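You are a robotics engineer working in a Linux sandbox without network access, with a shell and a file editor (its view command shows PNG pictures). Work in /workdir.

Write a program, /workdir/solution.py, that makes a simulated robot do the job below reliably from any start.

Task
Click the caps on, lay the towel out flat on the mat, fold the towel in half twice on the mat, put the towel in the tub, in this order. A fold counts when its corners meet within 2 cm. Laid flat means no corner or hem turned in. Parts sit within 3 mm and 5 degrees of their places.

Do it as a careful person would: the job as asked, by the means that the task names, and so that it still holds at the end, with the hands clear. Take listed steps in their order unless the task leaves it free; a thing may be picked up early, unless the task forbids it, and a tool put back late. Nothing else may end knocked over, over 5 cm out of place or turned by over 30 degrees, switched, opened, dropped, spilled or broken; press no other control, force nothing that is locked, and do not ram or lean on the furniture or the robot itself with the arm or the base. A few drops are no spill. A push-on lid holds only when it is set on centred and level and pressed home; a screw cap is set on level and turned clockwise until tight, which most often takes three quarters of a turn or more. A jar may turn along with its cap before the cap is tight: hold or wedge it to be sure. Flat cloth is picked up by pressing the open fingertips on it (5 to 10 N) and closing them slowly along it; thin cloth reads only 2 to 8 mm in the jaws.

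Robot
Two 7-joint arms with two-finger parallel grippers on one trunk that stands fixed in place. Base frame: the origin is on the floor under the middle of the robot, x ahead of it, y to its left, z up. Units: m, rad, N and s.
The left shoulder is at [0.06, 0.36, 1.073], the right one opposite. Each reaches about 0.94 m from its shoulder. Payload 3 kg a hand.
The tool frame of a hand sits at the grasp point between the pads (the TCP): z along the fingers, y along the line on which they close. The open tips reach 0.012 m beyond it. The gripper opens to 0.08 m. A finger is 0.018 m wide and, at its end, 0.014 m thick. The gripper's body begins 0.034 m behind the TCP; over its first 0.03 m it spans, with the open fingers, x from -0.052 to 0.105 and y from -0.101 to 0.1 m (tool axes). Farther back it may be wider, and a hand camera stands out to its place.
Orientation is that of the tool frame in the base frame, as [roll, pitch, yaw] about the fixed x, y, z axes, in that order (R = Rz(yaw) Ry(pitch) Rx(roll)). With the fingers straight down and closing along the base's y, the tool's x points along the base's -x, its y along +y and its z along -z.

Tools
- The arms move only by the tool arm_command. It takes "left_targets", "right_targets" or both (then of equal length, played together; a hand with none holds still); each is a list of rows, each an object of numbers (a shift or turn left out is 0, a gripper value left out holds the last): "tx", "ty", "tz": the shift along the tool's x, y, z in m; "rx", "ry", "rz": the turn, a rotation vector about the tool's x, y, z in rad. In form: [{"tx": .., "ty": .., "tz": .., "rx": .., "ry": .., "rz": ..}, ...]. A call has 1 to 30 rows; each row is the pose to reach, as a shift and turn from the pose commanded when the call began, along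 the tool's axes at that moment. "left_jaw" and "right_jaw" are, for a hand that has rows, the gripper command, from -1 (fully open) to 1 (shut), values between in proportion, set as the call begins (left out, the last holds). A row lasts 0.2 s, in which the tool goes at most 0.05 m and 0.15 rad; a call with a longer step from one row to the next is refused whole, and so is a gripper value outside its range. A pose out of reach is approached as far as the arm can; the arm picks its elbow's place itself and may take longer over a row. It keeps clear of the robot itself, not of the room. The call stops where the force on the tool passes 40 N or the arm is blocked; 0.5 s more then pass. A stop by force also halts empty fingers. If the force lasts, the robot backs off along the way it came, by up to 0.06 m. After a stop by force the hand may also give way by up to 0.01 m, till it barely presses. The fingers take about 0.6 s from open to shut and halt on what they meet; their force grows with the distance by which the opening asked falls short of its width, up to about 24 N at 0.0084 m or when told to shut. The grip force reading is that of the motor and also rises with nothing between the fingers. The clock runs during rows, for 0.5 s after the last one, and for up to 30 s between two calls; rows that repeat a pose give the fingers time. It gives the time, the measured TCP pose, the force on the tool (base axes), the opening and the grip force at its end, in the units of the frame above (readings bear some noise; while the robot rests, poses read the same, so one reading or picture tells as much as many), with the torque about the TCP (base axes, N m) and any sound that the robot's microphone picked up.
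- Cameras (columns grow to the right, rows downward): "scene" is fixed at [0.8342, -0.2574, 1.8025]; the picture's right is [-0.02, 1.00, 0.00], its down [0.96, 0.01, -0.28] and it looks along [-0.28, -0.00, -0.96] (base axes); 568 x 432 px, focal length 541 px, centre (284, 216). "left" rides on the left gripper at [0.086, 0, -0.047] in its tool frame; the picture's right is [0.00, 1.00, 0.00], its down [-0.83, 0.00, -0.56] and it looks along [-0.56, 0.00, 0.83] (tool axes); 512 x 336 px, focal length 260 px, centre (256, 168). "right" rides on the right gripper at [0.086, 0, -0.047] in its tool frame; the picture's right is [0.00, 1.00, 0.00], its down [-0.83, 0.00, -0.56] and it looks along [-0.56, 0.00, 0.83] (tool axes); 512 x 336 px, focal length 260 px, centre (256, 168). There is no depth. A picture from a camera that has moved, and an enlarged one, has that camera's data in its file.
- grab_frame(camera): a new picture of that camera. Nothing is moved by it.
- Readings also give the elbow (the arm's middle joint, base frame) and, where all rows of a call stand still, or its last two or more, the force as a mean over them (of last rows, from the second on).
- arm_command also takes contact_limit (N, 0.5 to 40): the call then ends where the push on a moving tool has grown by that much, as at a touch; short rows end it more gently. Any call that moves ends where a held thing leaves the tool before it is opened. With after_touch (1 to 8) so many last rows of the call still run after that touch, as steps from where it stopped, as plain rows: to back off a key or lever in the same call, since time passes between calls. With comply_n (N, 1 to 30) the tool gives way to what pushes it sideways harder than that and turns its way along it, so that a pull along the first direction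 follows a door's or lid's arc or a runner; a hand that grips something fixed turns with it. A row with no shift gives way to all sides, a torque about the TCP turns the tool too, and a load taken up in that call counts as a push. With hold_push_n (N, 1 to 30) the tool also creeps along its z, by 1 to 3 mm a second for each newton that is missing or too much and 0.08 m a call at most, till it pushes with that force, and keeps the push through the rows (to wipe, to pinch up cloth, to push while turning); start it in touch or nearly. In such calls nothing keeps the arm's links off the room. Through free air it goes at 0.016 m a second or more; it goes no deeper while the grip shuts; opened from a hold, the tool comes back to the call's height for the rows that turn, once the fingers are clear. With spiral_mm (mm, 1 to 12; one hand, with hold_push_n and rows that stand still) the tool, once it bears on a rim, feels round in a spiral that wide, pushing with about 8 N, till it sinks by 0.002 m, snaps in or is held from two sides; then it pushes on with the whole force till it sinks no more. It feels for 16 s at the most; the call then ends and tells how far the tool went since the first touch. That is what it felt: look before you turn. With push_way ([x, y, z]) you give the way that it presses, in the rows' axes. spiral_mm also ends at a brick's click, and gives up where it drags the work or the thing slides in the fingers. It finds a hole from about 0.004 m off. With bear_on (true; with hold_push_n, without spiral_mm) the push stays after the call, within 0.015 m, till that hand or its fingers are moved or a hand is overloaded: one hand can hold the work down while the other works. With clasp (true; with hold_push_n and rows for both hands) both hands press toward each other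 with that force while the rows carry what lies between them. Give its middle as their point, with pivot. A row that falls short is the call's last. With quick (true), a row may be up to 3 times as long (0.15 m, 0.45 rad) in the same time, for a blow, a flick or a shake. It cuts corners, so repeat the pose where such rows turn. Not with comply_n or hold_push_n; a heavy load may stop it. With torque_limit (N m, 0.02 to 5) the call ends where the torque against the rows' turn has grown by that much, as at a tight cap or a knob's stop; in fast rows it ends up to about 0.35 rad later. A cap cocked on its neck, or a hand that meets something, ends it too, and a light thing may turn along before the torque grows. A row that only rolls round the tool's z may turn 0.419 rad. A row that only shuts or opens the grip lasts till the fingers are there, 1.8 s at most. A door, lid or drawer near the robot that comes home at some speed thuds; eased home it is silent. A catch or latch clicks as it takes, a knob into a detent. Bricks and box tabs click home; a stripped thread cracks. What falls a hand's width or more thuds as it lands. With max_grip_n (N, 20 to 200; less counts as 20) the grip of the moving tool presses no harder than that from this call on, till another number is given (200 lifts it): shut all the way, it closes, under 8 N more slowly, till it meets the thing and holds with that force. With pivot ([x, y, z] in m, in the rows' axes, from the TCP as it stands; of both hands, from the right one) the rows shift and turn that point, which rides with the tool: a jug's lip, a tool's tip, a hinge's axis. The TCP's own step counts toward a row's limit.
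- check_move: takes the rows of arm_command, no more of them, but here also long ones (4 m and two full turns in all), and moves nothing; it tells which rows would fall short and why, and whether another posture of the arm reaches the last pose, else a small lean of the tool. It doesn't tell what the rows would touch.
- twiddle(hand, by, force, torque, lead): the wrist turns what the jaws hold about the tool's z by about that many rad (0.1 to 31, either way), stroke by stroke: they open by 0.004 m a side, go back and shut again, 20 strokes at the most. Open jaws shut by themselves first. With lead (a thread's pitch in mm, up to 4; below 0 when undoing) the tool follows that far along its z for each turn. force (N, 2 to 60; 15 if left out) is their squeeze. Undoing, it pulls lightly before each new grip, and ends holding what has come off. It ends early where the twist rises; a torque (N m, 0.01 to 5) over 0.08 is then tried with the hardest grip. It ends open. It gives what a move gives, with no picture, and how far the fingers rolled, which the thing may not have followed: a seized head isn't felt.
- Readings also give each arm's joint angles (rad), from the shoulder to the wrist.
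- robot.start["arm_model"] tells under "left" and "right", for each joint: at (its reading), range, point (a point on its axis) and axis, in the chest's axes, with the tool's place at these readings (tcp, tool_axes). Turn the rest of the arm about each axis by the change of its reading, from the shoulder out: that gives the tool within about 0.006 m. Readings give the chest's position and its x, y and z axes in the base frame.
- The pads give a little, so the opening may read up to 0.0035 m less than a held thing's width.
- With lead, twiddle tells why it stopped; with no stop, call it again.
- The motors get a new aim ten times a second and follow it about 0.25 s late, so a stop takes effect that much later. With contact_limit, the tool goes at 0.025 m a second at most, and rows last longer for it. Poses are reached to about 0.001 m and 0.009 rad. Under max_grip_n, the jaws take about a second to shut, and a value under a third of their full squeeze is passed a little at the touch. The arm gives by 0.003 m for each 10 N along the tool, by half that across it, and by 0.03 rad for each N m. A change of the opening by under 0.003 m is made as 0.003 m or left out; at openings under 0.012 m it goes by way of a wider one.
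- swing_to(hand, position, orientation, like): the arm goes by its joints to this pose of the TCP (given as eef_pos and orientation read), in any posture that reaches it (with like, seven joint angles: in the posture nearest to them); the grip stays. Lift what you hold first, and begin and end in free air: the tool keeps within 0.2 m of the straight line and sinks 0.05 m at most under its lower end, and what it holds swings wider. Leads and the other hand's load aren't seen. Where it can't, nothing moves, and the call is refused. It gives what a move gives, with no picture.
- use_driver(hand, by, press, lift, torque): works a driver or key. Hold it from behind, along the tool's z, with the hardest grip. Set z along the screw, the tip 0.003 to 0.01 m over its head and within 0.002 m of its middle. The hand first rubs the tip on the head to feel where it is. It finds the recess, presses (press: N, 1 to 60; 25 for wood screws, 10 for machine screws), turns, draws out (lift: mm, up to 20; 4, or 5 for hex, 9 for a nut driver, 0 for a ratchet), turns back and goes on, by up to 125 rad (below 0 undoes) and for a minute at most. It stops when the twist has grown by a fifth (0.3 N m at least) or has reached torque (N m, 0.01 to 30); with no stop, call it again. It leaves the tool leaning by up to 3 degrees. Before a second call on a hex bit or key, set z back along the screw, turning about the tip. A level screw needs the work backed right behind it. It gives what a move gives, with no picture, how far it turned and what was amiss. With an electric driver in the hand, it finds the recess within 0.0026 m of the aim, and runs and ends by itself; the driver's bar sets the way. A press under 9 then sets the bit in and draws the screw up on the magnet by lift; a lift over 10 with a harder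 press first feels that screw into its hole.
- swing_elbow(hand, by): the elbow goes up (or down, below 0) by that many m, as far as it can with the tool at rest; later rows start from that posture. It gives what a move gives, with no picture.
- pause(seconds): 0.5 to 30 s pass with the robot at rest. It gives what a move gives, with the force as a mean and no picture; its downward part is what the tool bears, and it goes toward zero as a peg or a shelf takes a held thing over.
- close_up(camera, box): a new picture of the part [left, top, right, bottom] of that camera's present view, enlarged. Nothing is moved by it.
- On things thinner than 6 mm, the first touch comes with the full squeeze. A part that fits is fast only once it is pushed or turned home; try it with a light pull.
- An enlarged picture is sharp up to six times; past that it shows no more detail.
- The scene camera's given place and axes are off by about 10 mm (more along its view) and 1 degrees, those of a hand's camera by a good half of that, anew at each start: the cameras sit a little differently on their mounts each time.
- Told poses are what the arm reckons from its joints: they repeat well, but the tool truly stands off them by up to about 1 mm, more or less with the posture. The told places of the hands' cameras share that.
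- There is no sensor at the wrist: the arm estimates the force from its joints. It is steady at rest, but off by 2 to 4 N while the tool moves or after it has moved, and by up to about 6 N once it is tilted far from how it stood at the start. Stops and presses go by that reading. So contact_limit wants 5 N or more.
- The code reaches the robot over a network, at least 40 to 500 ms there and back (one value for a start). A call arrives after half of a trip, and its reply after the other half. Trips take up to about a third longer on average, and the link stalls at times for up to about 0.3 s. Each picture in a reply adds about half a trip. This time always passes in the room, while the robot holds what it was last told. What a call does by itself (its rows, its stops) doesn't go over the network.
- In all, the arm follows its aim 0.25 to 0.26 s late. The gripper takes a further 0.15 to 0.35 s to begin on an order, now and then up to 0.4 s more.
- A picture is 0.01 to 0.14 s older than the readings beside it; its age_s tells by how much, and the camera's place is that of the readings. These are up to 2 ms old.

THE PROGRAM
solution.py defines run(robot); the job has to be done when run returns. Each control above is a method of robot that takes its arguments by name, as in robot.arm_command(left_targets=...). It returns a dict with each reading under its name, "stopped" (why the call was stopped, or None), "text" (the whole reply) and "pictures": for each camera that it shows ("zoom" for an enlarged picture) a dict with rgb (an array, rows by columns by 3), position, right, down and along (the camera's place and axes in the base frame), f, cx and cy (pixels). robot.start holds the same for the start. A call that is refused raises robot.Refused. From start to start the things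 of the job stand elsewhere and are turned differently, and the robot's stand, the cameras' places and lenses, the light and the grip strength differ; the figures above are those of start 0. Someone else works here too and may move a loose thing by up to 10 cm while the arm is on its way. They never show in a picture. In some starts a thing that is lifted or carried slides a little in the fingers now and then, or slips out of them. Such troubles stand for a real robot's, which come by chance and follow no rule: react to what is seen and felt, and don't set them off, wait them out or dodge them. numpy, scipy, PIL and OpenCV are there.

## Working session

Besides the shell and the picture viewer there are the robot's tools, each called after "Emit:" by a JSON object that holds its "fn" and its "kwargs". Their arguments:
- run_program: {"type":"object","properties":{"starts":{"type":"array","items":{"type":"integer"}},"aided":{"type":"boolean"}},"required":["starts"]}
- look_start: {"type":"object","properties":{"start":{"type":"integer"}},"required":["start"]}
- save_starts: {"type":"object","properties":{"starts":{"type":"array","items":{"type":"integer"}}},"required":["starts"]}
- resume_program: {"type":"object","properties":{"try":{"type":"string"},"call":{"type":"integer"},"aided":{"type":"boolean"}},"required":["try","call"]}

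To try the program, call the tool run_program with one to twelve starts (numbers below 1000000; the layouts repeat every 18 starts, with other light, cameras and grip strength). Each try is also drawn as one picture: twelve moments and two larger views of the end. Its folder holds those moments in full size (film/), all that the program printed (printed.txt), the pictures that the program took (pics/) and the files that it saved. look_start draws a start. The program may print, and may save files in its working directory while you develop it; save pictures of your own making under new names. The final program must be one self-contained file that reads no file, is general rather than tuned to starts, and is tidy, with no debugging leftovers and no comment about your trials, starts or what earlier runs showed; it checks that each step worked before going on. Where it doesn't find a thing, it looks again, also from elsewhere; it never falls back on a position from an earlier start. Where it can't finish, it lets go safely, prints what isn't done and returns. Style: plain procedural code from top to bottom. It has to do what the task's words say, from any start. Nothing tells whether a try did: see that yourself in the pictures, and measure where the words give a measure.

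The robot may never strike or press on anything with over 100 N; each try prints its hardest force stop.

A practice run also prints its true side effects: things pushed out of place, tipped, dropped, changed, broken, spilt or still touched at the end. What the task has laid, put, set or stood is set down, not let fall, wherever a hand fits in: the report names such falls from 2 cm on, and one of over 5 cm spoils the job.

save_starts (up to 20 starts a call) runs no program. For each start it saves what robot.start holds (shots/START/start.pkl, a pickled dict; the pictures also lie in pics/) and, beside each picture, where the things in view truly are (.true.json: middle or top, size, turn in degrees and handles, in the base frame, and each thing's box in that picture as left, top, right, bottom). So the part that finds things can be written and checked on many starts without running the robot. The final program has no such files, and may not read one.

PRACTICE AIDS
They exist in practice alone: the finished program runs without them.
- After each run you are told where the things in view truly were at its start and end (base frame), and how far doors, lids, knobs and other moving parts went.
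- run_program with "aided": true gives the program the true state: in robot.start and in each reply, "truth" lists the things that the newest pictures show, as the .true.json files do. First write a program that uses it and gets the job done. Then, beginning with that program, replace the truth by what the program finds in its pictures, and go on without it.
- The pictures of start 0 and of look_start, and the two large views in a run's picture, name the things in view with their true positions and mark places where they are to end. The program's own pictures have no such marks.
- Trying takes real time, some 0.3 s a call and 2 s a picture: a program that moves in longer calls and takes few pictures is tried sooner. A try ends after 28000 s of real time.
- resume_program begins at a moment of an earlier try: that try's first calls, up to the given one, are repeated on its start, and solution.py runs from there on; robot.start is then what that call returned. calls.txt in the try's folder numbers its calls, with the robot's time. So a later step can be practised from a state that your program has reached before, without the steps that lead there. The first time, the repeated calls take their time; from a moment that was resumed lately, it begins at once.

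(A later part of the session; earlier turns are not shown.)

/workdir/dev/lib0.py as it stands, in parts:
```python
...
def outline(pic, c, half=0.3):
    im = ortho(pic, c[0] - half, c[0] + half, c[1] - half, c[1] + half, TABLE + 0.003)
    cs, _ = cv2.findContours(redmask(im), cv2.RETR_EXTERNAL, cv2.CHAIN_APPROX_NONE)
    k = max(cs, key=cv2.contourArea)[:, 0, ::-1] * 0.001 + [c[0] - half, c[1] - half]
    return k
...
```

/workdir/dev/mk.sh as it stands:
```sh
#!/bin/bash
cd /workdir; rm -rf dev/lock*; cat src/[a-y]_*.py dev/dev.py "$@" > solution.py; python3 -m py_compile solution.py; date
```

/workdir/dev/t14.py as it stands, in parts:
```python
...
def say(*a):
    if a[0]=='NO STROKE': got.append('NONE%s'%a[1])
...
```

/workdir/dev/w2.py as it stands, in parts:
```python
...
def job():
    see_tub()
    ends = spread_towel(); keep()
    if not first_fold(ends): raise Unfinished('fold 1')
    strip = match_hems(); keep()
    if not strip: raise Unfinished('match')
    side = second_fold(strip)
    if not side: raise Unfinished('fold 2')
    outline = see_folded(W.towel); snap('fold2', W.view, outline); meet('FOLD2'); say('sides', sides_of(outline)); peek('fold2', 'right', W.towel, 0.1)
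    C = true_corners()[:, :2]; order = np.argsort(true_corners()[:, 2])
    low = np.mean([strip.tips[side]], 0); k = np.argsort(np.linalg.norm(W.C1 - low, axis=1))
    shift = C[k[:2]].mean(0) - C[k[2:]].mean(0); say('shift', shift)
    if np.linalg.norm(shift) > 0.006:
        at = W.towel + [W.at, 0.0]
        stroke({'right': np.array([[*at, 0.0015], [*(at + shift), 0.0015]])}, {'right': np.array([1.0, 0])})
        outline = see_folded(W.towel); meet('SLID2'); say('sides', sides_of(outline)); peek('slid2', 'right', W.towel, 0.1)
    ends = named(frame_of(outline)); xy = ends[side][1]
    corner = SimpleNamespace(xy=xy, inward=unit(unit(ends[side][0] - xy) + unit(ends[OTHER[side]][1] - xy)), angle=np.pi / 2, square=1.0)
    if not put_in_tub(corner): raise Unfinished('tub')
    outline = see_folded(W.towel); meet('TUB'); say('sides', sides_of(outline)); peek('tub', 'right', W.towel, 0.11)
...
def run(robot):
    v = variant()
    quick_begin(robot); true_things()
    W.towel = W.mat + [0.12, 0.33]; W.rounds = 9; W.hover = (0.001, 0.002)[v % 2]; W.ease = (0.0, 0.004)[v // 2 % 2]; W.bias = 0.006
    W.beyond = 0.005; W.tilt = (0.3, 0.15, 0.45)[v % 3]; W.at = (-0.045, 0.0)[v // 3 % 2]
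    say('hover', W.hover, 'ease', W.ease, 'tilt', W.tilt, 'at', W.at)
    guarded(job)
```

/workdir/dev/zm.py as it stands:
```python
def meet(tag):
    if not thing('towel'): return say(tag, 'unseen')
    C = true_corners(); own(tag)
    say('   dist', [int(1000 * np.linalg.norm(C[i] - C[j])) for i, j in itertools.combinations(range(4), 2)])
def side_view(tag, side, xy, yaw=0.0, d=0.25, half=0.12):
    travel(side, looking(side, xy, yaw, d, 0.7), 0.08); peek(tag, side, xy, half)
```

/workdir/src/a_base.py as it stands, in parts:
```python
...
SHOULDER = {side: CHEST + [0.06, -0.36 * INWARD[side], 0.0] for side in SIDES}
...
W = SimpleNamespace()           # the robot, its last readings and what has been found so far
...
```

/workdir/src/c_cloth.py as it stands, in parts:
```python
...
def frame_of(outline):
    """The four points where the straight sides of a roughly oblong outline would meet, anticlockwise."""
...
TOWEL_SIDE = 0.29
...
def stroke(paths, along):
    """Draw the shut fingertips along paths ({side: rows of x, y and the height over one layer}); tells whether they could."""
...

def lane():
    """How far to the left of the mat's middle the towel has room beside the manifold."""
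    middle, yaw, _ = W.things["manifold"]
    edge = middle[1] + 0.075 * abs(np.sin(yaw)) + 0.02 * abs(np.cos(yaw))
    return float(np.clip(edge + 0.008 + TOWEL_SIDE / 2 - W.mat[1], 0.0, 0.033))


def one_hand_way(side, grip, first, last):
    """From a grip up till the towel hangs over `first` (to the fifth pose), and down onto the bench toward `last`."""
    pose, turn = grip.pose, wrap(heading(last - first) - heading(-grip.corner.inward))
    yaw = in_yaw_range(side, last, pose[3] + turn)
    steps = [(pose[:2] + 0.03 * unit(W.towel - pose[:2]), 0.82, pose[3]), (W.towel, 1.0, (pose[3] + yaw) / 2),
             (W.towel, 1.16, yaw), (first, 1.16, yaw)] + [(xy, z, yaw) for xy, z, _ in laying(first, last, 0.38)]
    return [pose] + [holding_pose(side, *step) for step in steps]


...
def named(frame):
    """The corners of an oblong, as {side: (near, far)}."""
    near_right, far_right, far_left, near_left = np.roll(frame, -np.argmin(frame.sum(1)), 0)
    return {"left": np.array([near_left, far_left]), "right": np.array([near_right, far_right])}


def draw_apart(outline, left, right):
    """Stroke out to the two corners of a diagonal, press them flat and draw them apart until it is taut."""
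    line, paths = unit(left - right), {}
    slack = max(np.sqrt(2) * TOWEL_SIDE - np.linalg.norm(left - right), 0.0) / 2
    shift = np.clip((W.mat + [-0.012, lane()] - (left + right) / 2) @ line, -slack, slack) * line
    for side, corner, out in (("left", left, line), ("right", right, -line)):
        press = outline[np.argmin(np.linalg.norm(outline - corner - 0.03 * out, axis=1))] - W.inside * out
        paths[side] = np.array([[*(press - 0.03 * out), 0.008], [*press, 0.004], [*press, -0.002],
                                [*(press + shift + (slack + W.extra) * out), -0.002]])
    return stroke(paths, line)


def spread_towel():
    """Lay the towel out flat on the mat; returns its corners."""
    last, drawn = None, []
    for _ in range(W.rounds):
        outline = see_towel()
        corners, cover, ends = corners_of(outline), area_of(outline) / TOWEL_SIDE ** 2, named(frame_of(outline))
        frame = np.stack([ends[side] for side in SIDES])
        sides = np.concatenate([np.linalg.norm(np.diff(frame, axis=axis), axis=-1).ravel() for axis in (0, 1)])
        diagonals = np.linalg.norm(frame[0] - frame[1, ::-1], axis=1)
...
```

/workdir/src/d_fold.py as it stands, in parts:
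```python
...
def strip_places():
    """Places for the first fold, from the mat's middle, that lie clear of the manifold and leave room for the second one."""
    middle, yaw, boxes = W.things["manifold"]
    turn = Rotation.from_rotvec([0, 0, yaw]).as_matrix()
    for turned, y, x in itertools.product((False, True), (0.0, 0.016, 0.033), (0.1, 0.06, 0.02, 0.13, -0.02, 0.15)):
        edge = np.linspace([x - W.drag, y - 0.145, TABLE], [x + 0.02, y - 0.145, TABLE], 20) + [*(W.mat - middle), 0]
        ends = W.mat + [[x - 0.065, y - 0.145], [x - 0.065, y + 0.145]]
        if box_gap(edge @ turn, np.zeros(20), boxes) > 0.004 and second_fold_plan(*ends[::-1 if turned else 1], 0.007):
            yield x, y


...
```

```bash
cd /workdir; python3 - <<'E'
p='src/c_cloth.py'; s=open(p).read()
old=s[s.index('    for side, corner, out in (("left", left, line)'):s.index('def spread_towel(')]
new='''    for inside in (W.inside, 0.05):
        for side, corner, out in (("left", left, line), ("right", right, -line)):
            press = outline[np.argmin(np.linalg.norm(outline - corner - 0.03 * out, axis=1))] - inside * out
            paths[side] = np.array([[*(press - 0.03 * out), 0.008], [*press, 0.004], [*press, -0.002],
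                                    [*(press + shift + (slack + W.extra) * out), -0.002]])
        if stroke(paths, line):
            return True
    return False


'''
s=s.replace(old,new).replace("W.mat + [-0.012, lane()]","W.mat + [-0.015, lane()]")
open(p,'w').write(s)
p='src/d_fold.py'; s=open(p).read()
s=s.replace("for turned, y, x in itertools.product((False, True), (0.0,","for spare, turned, y, x in itertools.product((0.007, 0.002), (False, True), (0.0,")
s=s.replace("*ends[::-1 if turned else 1], 0.007)","*ends[::-1 if turned else 1], spare)")
open(p,'w').write(s)
p='dev/w2.py'; s=open(p).read()
s=s.replace("ends = named(frame_of(outline)); xy = ends[side][1]","ends = {k: v[::-1] for k, v in named(frame_of(outline)).items()}; xy = ends[side][1]")
s=s.replace("W.rounds = 9; W.hover = (0.001, 0.002)[v % 2]; W.ease = (0.0, 0.004)[v // 2 % 2]; W.bias = 0.006","W.rounds = 11; W.inside = (0.014, 0.028)[v % 2]; W.extra = (0.002, 0.006)[v // 2 % 2]; W.ease = 0.002; W.bias = 0.003; W.drag = 0.18")
s=s.replace("W.at = (-0.045, 0.0)[v // 3 % 2]","W.at = (0.045, 0.0)[v // 3 % 2]")
s=s.replace("say('hover', W.hover, 'ease', W.ease,","say('inside', W.inside, 'extra', W.extra,")
s=s.replace("{'right': np.array([1.0, 0])})","np.array([1.0, 0]))")
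s=s.replace("at = W.towel + [W.at, 0.0]","at = W.towel + [W.at, 0.0]; say('at', at - W.mat)")
open(p,'w').write(s)
E
python3 dev/t14.py 10 | sed 's/tub (.*/T/'; dev/mk.sh dev/zm.py dev/w2.py
```

```text
10 [ 0. -0. -0.] 2/1 6/0 f1 -0.02 0.016 1/0 f2 left 0.05 T
10 [ 0.01 -0.02  0.04] 0/1 NONE[0, 15] NONE[0, 14] f1 -0.02 0.016 1/0 f2 left 0.05 T
10 [ 0.   -0.    0.08] 1/0 6/0 f1 -0.02 0.016 1/1 NO FOLD2
10 [ 0.01 -0.   -0.06] 1/1 NONE[0, 16] NONE[0, 15] f1 -0.02 0.016 1/0 f2 left 0.05 T
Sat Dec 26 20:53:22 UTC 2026
```

```bash
cd /workdir; python3 - <<'E'
p='src/c_cloth.py'; s=open(p).read()
old=s[s.index('def lane('):s.index('def one_hand_way(')]
new='''def lane():
    """How far to the left of the mat's middle the towel lies clear of the manifold and within the left hand's reach."""
    middle, yaw, _ = W.things["manifold"]
    edge = middle[1] + 0.075 * abs(np.sin(yaw)) + 0.02 * abs(np.cos(yaw))
    beyond = np.linalg.norm(W.mat + [0.13, 0.145] - SHOULDER["left"][:2]) - 0.85
    return float(np.clip(max(edge + 0.008 + TOWEL_SIDE / 2 - W.mat[1], beyond), 0.0, 0.033))


'''
s=s.replace(old,new)
open(p,'w').write(s)
E
dev/mk.sh dev/zm.py dev/w2.py
```

```text
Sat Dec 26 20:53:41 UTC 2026
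```

Emit:
{"fn": "run_program", "kwargs": {"starts": [0,1,2,4,6,8,10,11,12,13,14,16], "aided": true}}

```text
start 0: the program ran to its end; ended at 396 s after 226 calls; force stops 1, the hardest at 40 N; side effects: none; picture: runs/049_start0/film.png
truly, at the start (base frame, m): glue manifold middle [0.608, -0.524, 0.763], turned 174.0 degrees; yellow port cap middle [0.719, -0.497, 0.749], turned -79.0 degrees; yellow port cap middle [0.585, -0.6, 0.749], turned -129.0 degrees; yellow port cap middle [0.468, -0.465, 0.749], turned 120.0 degrees; yellow port cap middle [0.453, -0.558, 0.749], turned -37.0 degrees; towel middle [0.77, 0.027, 0.756], its own corners [[0.745, 0.028, 0.741], [0.714, -0.04, 0.756], [0.729, 0.003, 0.777], [0.832, 0.138, 0.741]], 28% lying open; mat top [0.64, -0.255, 0.741], turned -90.0 degrees; tub middle [0.54, 0.07, 0.765], turned -90.0 degrees; burnt screen middle [0.89, -0.095, 0.765], turned -90.0 degrees; new screen middle [0.875, -0.155, 0.765], turned -90.0 degrees; screen retainer middle [0.92, -0.035, 0.745], turned -90.0 degrees
truly, at the end (base frame, m): glue manifold middle [0.608, -0.524, 0.763], turned 174.0 degrees; yellow port cap middle [0.719, -0.497, 0.749], turned -79.0 degrees; yellow port cap middle [0.585, -0.6, 0.749], turned -129.0 degrees; yellow port cap middle [0.468, -0.465, 0.749], turned 120.0 degrees; yellow port cap middle [0.453, -0.558, 0.749], turned -37.0 degrees; towel middle [0.556, 0.065, 0.757], its own corners [[0.478, 0.13, 0.765], [0.476, 0.106, 0.77], [0.477, 0.119, 0.752], [0.484, 0.121, 0.748]], 23% lying open; mat top [0.64, -0.255, 0.741], turned -90.0 degrees; tub top [0.54, 0.07, 0.744], turned -90.0 degrees; tub middle [0.54, 0.07, 0.765], turned -90.0 degrees

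start 1: the program ran to its end; ended at 411 s after 239 calls; force stops 1, the hardest at 40 N; side effects: none; picture: runs/049_start1/film.png
truly, at the start (base frame, m): glue manifold middle [0.603, -0.413, 0.763], turned -91.0 degrees; yellow port cap middle [0.523, -0.399, 0.749], turned -16.0 degrees; yellow port cap middle [0.415, -0.439, 0.749], turned 48.0 degrees; yellow port cap middle [0.362, -0.449, 0.749], turned -148.0 degrees; yellow port cap middle [0.371, -0.409, 0.749], turned 178.0 degrees; towel middle [0.683, 0.158, 0.756], its own corners [[0.659, 0.152, 0.741], [0.666, 0.093, 0.78], [0.669, 0.089, 0.774], [0.68, 0.276, 0.741]], 28% lying open; mat top [0.54, -0.155, 0.741], turned -90.0 degrees; tub top [0.44, 0.17, 0.744], turned -90.0 degrees; tub middle [0.44, 0.17, 0.765], turned -90.0 degrees; scrap tray middle [0.72, -0.425, 0.755], turned -90.0 degrees; filter bell middle [0.785, -0.295, 0.777], turned -90.0 degrees; black thumb nut middle [0.815, -0.36, 0.749], turned -90.0 degrees; rubber stamp middle [0.49, 0.455, 0.918], turned -90.0 degrees; burnt screen middle [0.79, 0.005, 0.765], turned -90.0 degrees; new screen middle [0.775, -0.055, 0.765], turned -90.0 degrees; test record slip middle [0.375, 0.44, 0.881], its own corners [[0.325, 0.474, 0.88], [0.325, 0.406, 0.881], [0.425, 0.406, 0.88], [0.425, 0.474, 0.88]], 100% lying open
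truly, at the end (base frame, m): glue manifold middle [0.603, -0.413, 0.763], turned -91.0 degrees; yellow port cap middle [0.523, -0.399, 0.749], turned -16.0 degrees; yellow port cap middle [0.415, -0.439, 0.749], turned 48.0 degrees; yellow port cap middle [0.362, -0.449, 0.749], turned -148.0 degrees; yellow port cap middle [0.371, -0.409, 0.749], turned 178.0 degrees; towel middle [0.547, -0.159, 0.743], its own corners [[0.41, -0.31, 0.742], [0.69, -0.28, 0.742], [0.663, -0.015, 0.742], [0.391, -0.02, 0.743]], 95% lying open; mat top [0.54, -0.155, 0.741], turned -90.0 degrees; tub top [0.44, 0.17, 0.744], turned -90.0 degrees; test record slip middle [0.375, 0.44, 0.881], its own corners [[0.325, 0.474, 0.88], [0.325, 0.406, 0.881], [0.425, 0.406, 0.88], [0.425, 0.474, 0.88]], 100% lying open; rubber stamp middle [0.49, 0.455, 0.918], turned -90.0 degrees; new screen middle [0.775, -0.055, 0.765], turned -90.0 degrees; tub middle [0.44, 0.17, 0.765], turned -90.0 degrees; burnt screen middle [0.79, 0.005, 0.765], turned -90.0 degrees; glue filter base middle [0.795, -0.17, 0.803], turned -90.0 degrees

start 2: the program ran to its end; ended at 427 s after 239 calls; force stops 1, the hardest at 40 N; side effects: none; picture: runs/049_start2/film.png
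truly, at the start (base frame, m): glue manifold middle [0.472, -0.353, 0.764], turned -76.0 degrees; yellow port cap middle [0.345, -0.493, 0.749], turned -166.0 degrees; yellow port cap middle [0.463, -0.461, 0.749], turned 159.0 degrees; yellow port cap middle [0.516, -0.494, 0.749], turned -116.0 degrees; yellow port cap middle [0.598, -0.404, 0.749], turned 155.0 degrees; towel middle [0.661, 0.234, 0.758], its own corners [[0.644, 0.229, 0.741], [0.655, 0.162, 0.757], [0.633, 0.174, 0.763], [0.666, 0.358, 0.741]], 26% lying open; mat top [0.54, -0.155, 0.741], turned -90.0 degrees; tub top [0.44, 0.17, 0.744], turned -90.0 degrees; tub middle [0.44, 0.17, 0.765], turned -90.0 degrees; scrap tray middle [0.72, -0.425, 0.755], turned -90.0 degrees; filter bell middle [0.785, -0.295, 0.777], turned -90.0 degrees
truly, at the end (base frame, m): glue manifold middle [0.472, -0.353, 0.764], turned -76.0 degrees; yellow port cap middle [0.345, -0.493, 0.749], turned -166.0 degrees; yellow port cap middle [0.463, -0.461, 0.749], turned 159.0 degrees; yellow port cap middle [0.516, -0.494, 0.749], turned -116.0 degrees; yellow port cap middle [0.598, -0.404, 0.749], turned 155.0 degrees; towel middle [0.527, -0.12, 0.743], its own corners [[0.373, -0.264, 0.742], [0.665, -0.268, 0.743], [0.67, -0.002, 0.742], [0.388, 0.027, 0.742]], 95% lying open; mat top [0.54, -0.155, 0.741], turned -90.0 degrees; tub top [0.44, 0.17, 0.744], turned -90.0 degrees; test record slip middle [0.375, 0.44, 0.881], its own corners [[0.325, 0.474, 0.88], [0.325, 0.406, 0.881], [0.425, 0.406, 0.88], [0.425, 0.474, 0.88]], 100% lying open; tub middle [0.44, 0.17, 0.765], turned -90.0 degrees; new screen middle [0.775, -0.055, 0.765], turned -90.0 degrees; burnt screen middle [0.79, 0.005, 0.765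], turned -90.0 degrees

start 4: the program ran to its end; ended at 452 s after 240 calls; force stops 5, the hardest at 40 N; side effects: none; picture: runs/049_start4/film.png
truly, at the start (base frame, m): glue manifold middle [0.511, -0.686, 0.763], turned -92.0 degrees; yellow port cap middle [0.326, -0.628, 0.749], turned 34.0 degrees; yellow port cap middle [0.4, -0.68, 0.749], turned -173.0 degrees; yellow port cap middle [0.38, -0.747, 0.749], turned 62.0 degrees; yellow port cap middle [0.321, -0.747, 0.749], turned 97.0 degrees; towel middle [0.605, -0.123, 0.755], its own corners [[0.588, -0.118, 0.741], [0.568, -0.193, 0.743], [0.555, -0.166, 0.759], [0.669, -0.017, 0.741]], 28% lying open; mat top [0.49, -0.405, 0.741], turned -90.0 degrees; tub top [0.39, -0.08, 0.744], turned -90.0 degrees; burnt screen middle [0.74, -0.245, 0.765], turned -90.0 degrees; tub middle [0.39, -0.08, 0.765], turned -90.0 degrees; screen retainer middle [0.77, -0.185, 0.745], turned -90.0 degrees; new screen middle [0.725, -0.305, 0.765], turned -90.0 degrees; filter bell middle [0.735, -0.545, 0.777], turned -90.0 degrees; glue filter base middle [0.745, -0.42, 0.803], turned -90.0 degrees; scrap tray middle [0.67, -0.675, 0.755], turned -90.0 degrees
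truly, at the end (base frame, m): glue manifold middle [0.511, -0.686, 0.763], turned -92.0 degrees; yellow port cap middle [0.326, -0.628, 0.749], turned 34.0 degrees; yellow port cap middle [0.4, -0.68, 0.749], turned -173.0 degrees; yellow port cap middle [0.38, -0.747, 0.749], turned 62.0 degrees; yellow port cap middle [0.321, -0.747, 0.749], turned 97.0 degrees; towel middle [0.477, -0.401, 0.742], its own corners [[0.334, -0.55, 0.742], [0.628, -0.545, 0.742], [0.625, -0.253, 0.748], [0.334, -0.257, 0.742]], 99% lying open; mat top [0.49, -0.405, 0.741], turned -90.0 degrees; tub top [0.39, -0.08, 0.744], turned -90.0 degrees; test record slip middle [0.325, 0.19, 0.881], its own corners [[0.275, 0.224, 0.88], [0.275, 0.156, 0.881], [0.375, 0.156, 0.88], [0.375, 0.224, 0.88]], 100% lying open; test record slip middle [0.329, 0.262, 0.881], its own corners [[0.279, 0.296, 0.88], [0.279, 0.228, 0.88], [0.379, 0.228, 0.88], [0.379, 0.296, 0.88]], 100% lying open; filter bell middle [0.735, -0.545, 0.777], turned -90.0 degrees; tub middle [0.39, -0.08, 0.765], turned -90.0 degrees; glue filter base middle [0.745, -0.42, 0.803], turned -90.0 degrees; scrap tray middle [0.67, -0.675, 0.755], turned -90.0 degrees; new screen middle [0.725, -0.305, 0.765], turned -90.0 degrees

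start 6: the program ran to its end; ended at 489 s after 275 calls; force stops 2, the hardest at 40 N; side effects: none; picture: runs/049_start6/film.png
truly, at the start (base frame, m): glue manifold middle [0.509, -0.645, 0.763], turned -156.0 degrees; yellow port cap middle [0.399, -0.646, 0.749], turned 127.0 degrees; yellow port cap middle [0.591, -0.726, 0.749], turned -78.0 degrees; yellow port cap middle [0.301, -0.748, 0.749], turned 177.0 degrees; yellow port cap middle [0.512, -0.74, 0.749], turned -138.0 degrees; towel middle [0.624, -0.042, 0.755], its own corners [[0.601, -0.036, 0.741], [0.562, -0.103, 0.748], [0.595, -0.05, 0.765], [0.691, 0.048, 0.741]], 28% lying open; mat top [0.49, -0.405, 0.741], turned -90.0 degrees; tub top [0.39, -0.08, 0.744], turned -90.0 degrees; tub middle [0.39, -0.08, 0.765], turned -90.0 degrees; burnt screen middle [0.74, -0.245, 0.765], turned -90.0 degrees; screen retainer middle [0.77, -0.185, 0.745], turned -90.0 degrees; new screen middle [0.725, -0.305, 0.765], turned -90.0 degrees; test record slip middle [0.329, 0.262, 0.881], its own corners [[0.279, 0.296, 0.88], [0.279, 0.228, 0.88], [0.379, 0.228, 0.88], [0.379, 0.296, 0.88]], 100% lying open
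truly, at the end (base frame, m): glue manifold middle [0.509, -0.645, 0.763], turned -156.0 degrees; yellow port cap middle [0.399, -0.646, 0.749], turned 127.0 degrees; yellow port cap middle [0.591, -0.726, 0.749], turned -78.0 degrees; yellow port cap middle [0.512, -0.74, 0.749], turned -138.0 degrees; towel middle [0.406, -0.091, 0.755], its own corners [[0.337, 0.0, 0.761], [0.427, -0.154, 0.747], [0.329, -0.026, 0.745], [0.319, -0.006, 0.745]], 27% lying open; mat top [0.49, -0.405, 0.741], turned -90.0 degrees; tub top [0.39, -0.08, 0.744], turned -90.0 degrees; tub middle [0.39, -0.08, 0.765], turned -90.0 degrees; scrap tray middle [0.67, -0.675, 0.755], turned -90.0 degrees; filter bell middle [0.735, -0.545, 0.777], turned -90.0 degrees; test record slip middle [0.325, 0.19, 0.881], its own corners [[0.275, 0.224, 0.88], [0.275, 0.156, 0.881], [0.375, 0.156, 0.88], [0.375, 0.224, 0.88]], 100% lying open; rubber stamp middle [0.44, 0.205, 0.918], turned -90.0 degrees; black thumb nut middle [0.765, -0.61, 0.749], turned -90.0 degrees; glue filter base middle [0.745, -0.42, 0.803], turned -90.0 degrees

start 8: the program ran to its end; ended at 498 s after 258 calls; force stops 0; side effects: none; picture: runs/049_start8/film.png
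truly, at the start (base frame, m): glue manifold middle [0.451, -0.539, 0.763], turned -9.0 degrees; yellow port cap middle [0.357, -0.612, 0.749], turned 35.0 degrees; yellow port cap middle [0.571, -0.567, 0.749], turned 46.0 degrees; yellow port cap middle [0.414, -0.646, 0.749], turned 119.0 degrees; yellow port cap middle [0.546, -0.642, 0.749], turned 9.0 degrees; towel middle [0.588, -0.02, 0.755], its own corners [[0.57, -0.016, 0.741], [0.535, -0.076, 0.755], [0.553, -0.078, 0.753], [0.633, 0.084, 0.741]], 28% lying open; mat top [0.49, -0.305, 0.741], turned -90.0 degrees; tub top [0.39, 0.02, 0.744], turned -90.0 degrees; tub middle [0.39, 0.02, 0.765], turned -90.0 degrees; rubber stamp middle [0.44, 0.305, 0.918], turned -90.0 degrees; scrap tray middle [0.67, -0.575, 0.755], turned -90.0 degrees; burnt screen middle [0.74, -0.145, 0.765], turned -90.0 degrees; filter bell middle [0.735, -0.445, 0.777], turned -90.0 degrees; new screen middle [0.725, -0.205, 0.765], turned -90.0 degrees; test record slip middle [0.325, 0.29, 0.881], its own corners [[0.275, 0.324, 0.88], [0.275, 0.256, 0.881], [0.375, 0.256, 0.88], [0.375, 0.324, 0.88]], 100% lying open; screen retainer middle [0.77, -0.085, 0.745], turned -90.0 degrees
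truly, at the end (base frame, m): glue manifold middle [0.451, -0.539, 0.763], turned -9.0 degrees; yellow port cap middle [0.357, -0.612, 0.749], turned 35.0 degrees; yellow port cap middle [0.571, -0.567, 0.749], turned 46.0 degrees; yellow port cap middle [0.414, -0.646, 0.749], turned 119.0 degrees; yellow port cap middle [0.546, -0.642, 0.749], turned 9.0 degrees; towel middle [0.385, 0.015, 0.757], its own corners [[0.357, 0.058, 0.757], [0.325, 0.075, 0.752], [0.328, 0.065, 0.745], [0.325, 0.071, 0.745]], 22% lying open; mat top [0.49, -0.305, 0.741], turned -90.0 degrees; tub top [0.39, 0.02, 0.744], turned -90.0 degrees; tub middle [0.39, 0.02, 0.765], turned -90.0 degrees; scrap tray middle [0.67, -0.575, 0.755], turned -90.0 degrees; filter bell middle [0.741, -0.447, 0.777], turned -94.0 degrees; test record slip middle [0.325, 0.29, 0.881], its own corners [[0.275, 0.324, 0.88], [0.275, 0.256, 0.881], [0.375, 0.256, 0.88], [0.375, 0.324, 0.88]], 100% lying open; rubber stamp middle [0.44, 0.305, 0.918], turned -90.0 degrees; black thumb nut middle [0.765, -0.51, 0.749], turned -90.0 degrees

start 10: the program ran to its end; ended at 432 s after 231 calls; force stops 0; side effects: none; picture: runs/049_start10/film.png
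truly, at the start (base frame, m): glue manifold middle [0.615, -0.501, 0.764], turned -143.0 degrees; yellow port cap middle [0.693, -0.644, 0.749], turned -116.0 degrees; yellow port cap middle [0.513, -0.521, 0.749], turned -1.0 degrees; yellow port cap middle [0.472, -0.533, 0.749], turned -5.0 degrees; yellow port cap middle [0.595, -0.611, 0.749], turned 43.0 degrees; towel middle [0.743, -0.022, 0.755], its own corners [[0.722, -0.019, 0.741], [0.71, -0.094, 0.744], [0.711, -0.079, 0.749], [0.802, 0.087, 0.741]], 29% lying open; mat top [0.64, -0.305, 0.741], turned -90.0 degrees; tub top [0.54, 0.02, 0.744], turned -90.0 degrees; tub middle [0.54, 0.02, 0.765], turned -90.0 degrees; test record slip middle [0.475, 0.29, 0.881], its own corners [[0.425, 0.324, 0.88], [0.425, 0.256, 0.881], [0.525, 0.256, 0.88], [0.525, 0.324, 0.88]], 100% lying open
truly, at the end (base frame, m): glue manifold middle [0.615, -0.501, 0.764], turned -143.0 degrees; yellow port cap middle [0.693, -0.644, 0.749], turned -116.0 degrees; yellow port cap middle [0.513, -0.521, 0.749], turned -1.0 degrees; yellow port cap middle [0.472, -0.533, 0.749], turned -5.0 degrees; yellow port cap middle [0.595, -0.611, 0.749], turned 43.0 degrees; towel middle [0.545, 0.006, 0.763], its own corners [[0.482, 0.082, 0.752], [0.489, 0.076, 0.764], [0.464, -0.045, 0.748], [0.477, 0.074, 0.745]], 20% lying open; mat top [0.64, -0.305, 0.741], turned -90.0 degrees; tub middle [0.54, 0.02, 0.765], turned -90.0 degrees; test record slip middle [0.475, 0.29, 0.881], its own corners [[0.425, 0.324, 0.88], [0.425, 0.256, 0.881], [0.525, 0.256, 0.88], [0.525, 0.324, 0.88]], 100% lying open

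start 11: the program ran to its end; ended at 400 s after 226 calls; force stops 0; side effects: shop towel is still touched; picture: runs/049_start11/film.png
truly, at the start (base frame, m): glue manifold middle [0.615, -0.455, 0.763], turned 180.0 degrees; yellow port cap middle [0.508, -0.468, 0.749], turned 63.0 degrees; yellow port cap middle [0.428, -0.509, 0.749], turned -159.0 degrees; yellow port cap middle [0.672, -0.406, 0.749], turned -114.0 degrees; yellow port cap middle [0.582, -0.528, 0.749], turned 164.0 degrees; towel middle [0.732, 0.121, 0.756], its own corners [[0.71, 0.115, 0.741], [0.7, 0.067, 0.757], [0.713, 0.048, 0.754], [0.735, 0.238, 0.741]], 28% lying open; mat top [0.59, -0.205, 0.741], turned -90.0 degrees; tub top [0.49, 0.12, 0.744], turned -90.0 degrees; tub middle [0.49, 0.12, 0.765], turned -90.0 degrees; test record slip middle [0.425, 0.39, 0.881], its own corners [[0.375, 0.424, 0.88], [0.375, 0.356, 0.881], [0.475, 0.356, 0.88], [0.475, 0.424, 0.88]], 100% lying open; scrap tray middle [0.77, -0.475, 0.755], turned -90.0 degrees; filter bell middle [0.835, -0.345, 0.777], turned -90.0 degrees
truly, at the end (base frame, m): glue manifold middle [0.615, -0.455, 0.763], turned 180.0 degrees; yellow port cap middle [0.508, -0.468, 0.749], turned 63.0 degrees; yellow port cap middle [0.428, -0.509, 0.749], turned -159.0 degrees; yellow port cap middle [0.672, -0.406, 0.749], turned -114.0 degrees; yellow port cap middle [0.582, -0.528, 0.749], turned 164.0 degrees; towel middle [0.62, 0.011, 0.762], its own corners [[0.621, -0.061, 0.742], [0.714, 0.12, 0.752], [0.725, 0.132, 0.761], [0.601, -0.082, 0.752]], 26% lying open; mat top [0.59, -0.205, 0.741], turned -90.0 degrees; tub top [0.49, 0.12, 0.744], turned -90.0 degrees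; screen retainer middle [0.87, 0.015, 0.745], turned -90.0 degrees; burnt screen middle [0.84, -0.045, 0.765], turned -90.0 degrees; tub middle [0.49, 0.12, 0.765], turned -90.0 degrees; new screen middle [0.825, -0.105, 0.765], turned -90.0 degrees; glue filter base middle [0.845, -0.22, 0.803], turned -90.0 degrees; filter bell middle [0.835, -0.345, 0.777], turned -90.0 degrees

start 12: the program ran to its end; ended at 473 s after 235 calls; force stops 0; side effects: none; picture: runs/049_start12/film.png
truly, at the start (base frame, m): glue manifold middle [0.667, -0.472, 0.764], turned 106.0 degrees; yellow port cap middle [0.513, -0.61, 0.749], turned 20.0 degrees; yellow port cap middle [0.471, -0.577, 0.749], turned -159.0 degrees; yellow port cap middle [0.721, -0.607, 0.749], turned 66.0 degrees; yellow port cap middle [0.465, -0.48, 0.749], turned 127.0 degrees; towel middle [0.771, 0.09, 0.756], its own corners [[0.751, 0.094, 0.741], [0.723, 0.029, 0.75], [0.724, 0.036, 0.754], [0.812, 0.195, 0.741]], 26% lying open; mat top [0.64, -0.255, 0.741], turned -90.0 degrees; tub top [0.54, 0.07, 0.744], turned -90.0 degrees; tub middle [0.54, 0.07, 0.765], turned -90.0 degrees; burnt screen middle [0.89, -0.095, 0.765], turned -90.0 degrees; test record slip middle [0.475, 0.34, 0.881], its own corners [[0.425, 0.374, 0.88], [0.425, 0.306, 0.881], [0.525, 0.306, 0.88], [0.525, 0.374, 0.88]], 100% lying open; new screen middle [0.875, -0.155, 0.765], turned -90.0 degrees; screen retainer middle [0.92, -0.035, 0.745], turned -90.0 degrees; test record slip middle [0.479, 0.412, 0.881], its own corners [[0.429, 0.446, 0.88], [0.429, 0.378, 0.88], [0.529, 0.378, 0.88], [0.529, 0.446, 0.88]], 100% lying open; scrap tray middle [0.82, -0.525, 0.755], turned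 -90.0 degrees
truly, at the end (base frame, m): glue manifold middle [0.667, -0.472, 0.764], turned 106.0 degrees; yellow port cap middle [0.513, -0.61, 0.749], turned 20.0 degrees; yellow port cap middle [0.471, -0.577, 0.749], turned -159.0 degrees; yellow port cap middle [0.721, -0.607, 0.749], turned 66.0 degrees; yellow port cap middle [0.465, -0.48, 0.749], turned 127.0 degrees; towel middle [0.627, -0.24, 0.743], its own corners [[0.497, -0.37, 0.742], [0.78, -0.383, 0.743], [0.768, -0.109, 0.742], [0.493, -0.109, 0.742]], 96% lying open; mat top [0.64, -0.255, 0.741], turned -90.0 degrees; tub top [0.54, 0.07, 0.744], turned -90.0 degrees; test record slip middle [0.475, 0.34, 0.881], its own corners [[0.425, 0.374, 0.88], [0.425, 0.306, 0.881], [0.525, 0.306, 0.88], [0.525, 0.374, 0.88]], 100% lying open; test record slip middle [0.479, 0.412, 0.881], its own corners [[0.429, 0.446, 0.88], [0.429, 0.378, 0.88], [0.529, 0.378, 0.88], [0.529, 0.446, 0.88]], 100% lying open; filter bell middle [0.885, -0.395, 0.777], turned -90.0 degrees; glue filter base middle [0.895, -0.27, 0.803], turned -90.0 degrees; scrap tray middle [0.82, -0.525, 0.755], turned -90.0 degrees; new screen middle [0.875, -0.155, 0.765], turned -90.0 degrees; tub middle [0.54, 0.07, 0.765], turned -90.0 degrees

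start 13: the program ran to its end; ended at 469 s after 255 calls; force stops 0; side effects: none; picture: runs/049_start13/film.png
truly, at the start (base frame, m): glue manifold middle [0.59, -0.35, 0.764], turned -138.0 degrees; yellow port cap middle [0.32, -0.457, 0.749], turned -133.0 degrees; yellow port cap middle [0.409, -0.379, 0.749], turned -95.0 degrees; yellow port cap middle [0.572, -0.497, 0.749], turned -169.0 degrees; yellow port cap middle [0.487, -0.389, 0.749], turned -4.0 degrees; towel middle [0.668, 0.179, 0.756], its own corners [[0.645, 0.176, 0.741], [0.628, 0.117, 0.767], [0.646, 0.11, 0.758], [0.714, 0.3, 0.741]], 31% lying open; mat top [0.54, -0.155, 0.741], turned -90.0 degrees; tub top [0.44, 0.17, 0.744], turned -90.0 degrees; burnt screen middle [0.79, 0.005, 0.765], turned -90.0 degrees; new screen middle [0.775, -0.055, 0.765], turned -90.0 degrees; scrap tray middle [0.72, -0.425, 0.755], turned -90.0 degrees; tub middle [0.44, 0.17, 0.765], turned -90.0 degrees; screen retainer middle [0.82, 0.065, 0.745], turned -90.0 degrees; glue filter base middle [0.795, -0.17, 0.803], turned -90.0 degrees; filter bell middle [0.785, -0.295, 0.777], turned -90.0 degrees
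truly, at the end (base frame, m): glue manifold middle [0.59, -0.35, 0.764], turned -138.0 degrees; yellow port cap middle [0.32, -0.457, 0.749], turned -133.0 degrees; yellow port cap middle [0.409, -0.379, 0.749], turned -95.0 degrees; yellow port cap middle [0.572, -0.497, 0.749], turned -169.0 degrees; yellow port cap middle [0.487, -0.389, 0.749], turned -4.0 degrees; towel middle [0.512, -0.137, 0.744], its own corners [[0.652, -0.288, 0.749], [0.366, -0.266, 0.751], [0.363, 0.004, 0.754], [0.646, 0.0, 0.75]], 92% lying open; mat top [0.54, -0.155, 0.741], turned -90.0 degrees; tub top [0.44, 0.17, 0.744], turned -90.0 degrees; test record slip middle [0.375, 0.44, 0.881], its own corners [[0.325, 0.474, 0.88], [0.325, 0.406, 0.881], [0.425, 0.406, 0.88], [0.425, 0.474, 0.88]], 100% lying open; rubber stamp middle [0.49, 0.455, 0.918], turned -90.0 degrees; tub middle [0.44, 0.17, 0.765], turned -90.0 degrees; filter bell middle [0.785, -0.295, 0.777], turned -90.0 degrees; press lever middle [0.788, 0.49, 1.164], turned to -0.0 degrees (shut 0.0, open 105.0); glue filter base middle [0.795, -0.17, 0.803], turned -90.0 degrees; scrap tray middle [0.72, -0.425, 0.755], turned -90.0 degrees; new screen middle [0.775, -0.055, 0.765], turned -90.0 degrees
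truly, parts that move: press lever turns from 0 (shut) to 105 (open) degrees: -0 at the start, -0 to -0 on the way, -0 at the end

start 14: the program ran to its end; ended at 540 s after 269 calls; force stops 0; side effects: none; picture: runs/049_start14/film.png
truly, at the start (base frame, m): glue manifold middle [0.454, -0.49, 0.763], turned 92.0 degrees; yellow port cap middle [0.579, -0.521, 0.749], turned 92.0 degrees; yellow port cap middle [0.635, -0.436, 0.749], turned -162.0 degrees; yellow port cap middle [0.399, -0.492, 0.749], turned 37.0 degrees; yellow port cap middle [0.587, -0.446, 0.749], turned 100.0 degrees; towel middle [0.733, 0.128, 0.758], its own corners [[0.714, 0.118, 0.741], [0.708, 0.055, 0.756], [0.716, 0.069, 0.768], [0.732, 0.246, 0.741]], 26% lying open; mat top [0.59, -0.205, 0.741], turned -90.0 degrees; tub top [0.49, 0.12, 0.744], turned -90.0 degrees; tub middle [0.49, 0.12, 0.765], turned -90.0 degrees
truly, at the end (base frame, m): glue manifold middle [0.454, -0.49, 0.763], turned 92.0 degrees; yellow port cap middle [0.579, -0.521, 0.749], turned 92.0 degrees; yellow port cap middle [0.635, -0.436, 0.749], turned -162.0 degrees; yellow port cap middle [0.399, -0.492, 0.749], turned 37.0 degrees; yellow port cap middle [0.587, -0.446, 0.749], turned 100.0 degrees; towel middle [0.574, -0.208, 0.742], its own corners [[0.423, -0.354, 0.742], [0.721, -0.358, 0.749], [0.726, -0.067, 0.747], [0.431, -0.056, 0.746]], 99% lying open; mat top [0.59, -0.205, 0.741], turned -90.0 degrees; tub top [0.49, 0.12, 0.744], turned -90.0 degrees; filter bell middle [0.835, -0.345, 0.777], turned -90.0 degrees; tub middle [0.49, 0.12, 0.765], turned -90.0 degrees; scrap tray middle [0.77, -0.475, 0.755], turned -90.0 degrees; glue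 filter base middle [0.845, -0.22, 0.803], turned -90.0 degrees; new screen middle [0.825, -0.105, 0.765], turned -90.0 degrees

start 16: the program ran to its end; ended at 677 s after 320 calls; force stops 2, the hardest at 40 N; side effects: none; picture: runs/049_start16/film.png
truly, at the start (base frame, m): glue manifold middle [0.429, -0.456, 0.763], turned -176.0 degrees; yellow port cap middle [0.534, -0.395, 0.749], turned -23.0 degrees; yellow port cap middle [0.469, -0.39, 0.749], turned -3.0 degrees; yellow port cap middle [0.588, -0.443, 0.749], turned 110.0 degrees; yellow port cap middle [0.405, -0.378, 0.749], turned 126.0 degrees; towel middle [0.669, 0.133, 0.755], its own corners [[0.649, 0.132, 0.741], [0.621, 0.073, 0.772], [0.629, 0.066, 0.761], [0.703, 0.238, 0.741]], 28% lying open; mat top [0.54, -0.155, 0.741], turned -90.0 degrees; tub top [0.44, 0.17, 0.744], turned -90.0 degrees; burnt screen middle [0.79, 0.005, 0.765], turned -90.0 degrees; new screen middle [0.775, -0.055, 0.765], turned -90.0 degrees; tub middle [0.44, 0.17, 0.765], turned -90.0 degrees; screen retainer middle [0.82, 0.065, 0.745], turned -90.0 degrees; glue filter base middle [0.795, -0.17, 0.803], turned -90.0 degrees; scrap tray middle [0.72, -0.425, 0.755], turned -90.0 degrees; filter bell middle [0.785, -0.295, 0.777], turned -90.0 degrees; rubber stamp middle [0.49, 0.455, 0.918], turned -90.0 degrees
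truly, at the end (base frame, m): glue manifold middle [0.429, -0.456, 0.763], turned -176.0 degrees; yellow port cap middle [0.534, -0.395, 0.749], turned -23.0 degrees; yellow port cap middle [0.469, -0.39, 0.749], turned -3.0 degrees; yellow port cap middle [0.588, -0.443, 0.749], turned 110.0 degrees; yellow port cap middle [0.405, -0.378, 0.749], turned 126.0 degrees; towel middle [0.522, -0.14, 0.743], its own corners [[0.677, -0.004, 0.752], [0.663, -0.292, 0.742], [0.366, -0.284, 0.745], [0.389, 0.006, 0.755]], 98% lying open; mat top [0.54, -0.155, 0.741], turned -90.0 degrees; tub top [0.44, 0.17, 0.744], turned -90.0 degrees; test record slip middle [0.375, 0.44, 0.881], its own corners [[0.325, 0.474, 0.88], [0.325, 0.406, 0.881], [0.425, 0.406, 0.88], [0.425, 0.474, 0.88]], 100% lying open; rubber stamp middle [0.49, 0.455, 0.918], turned -90.0 degrees; filter bell middle [0.785, -0.295, 0.777], turned -90.0 degrees; tub middle [0.44, 0.17, 0.765], turned -90.0 degrees; glue filter base middle [0.795, -0.17, 0.803], turned -90.0 degrees; scrap tray middle [0.72, -0.425, 0.755], turned -90.0 degrees; new screen middle [0.775, -0.055, 0.765], turned -90.0 degrees
```

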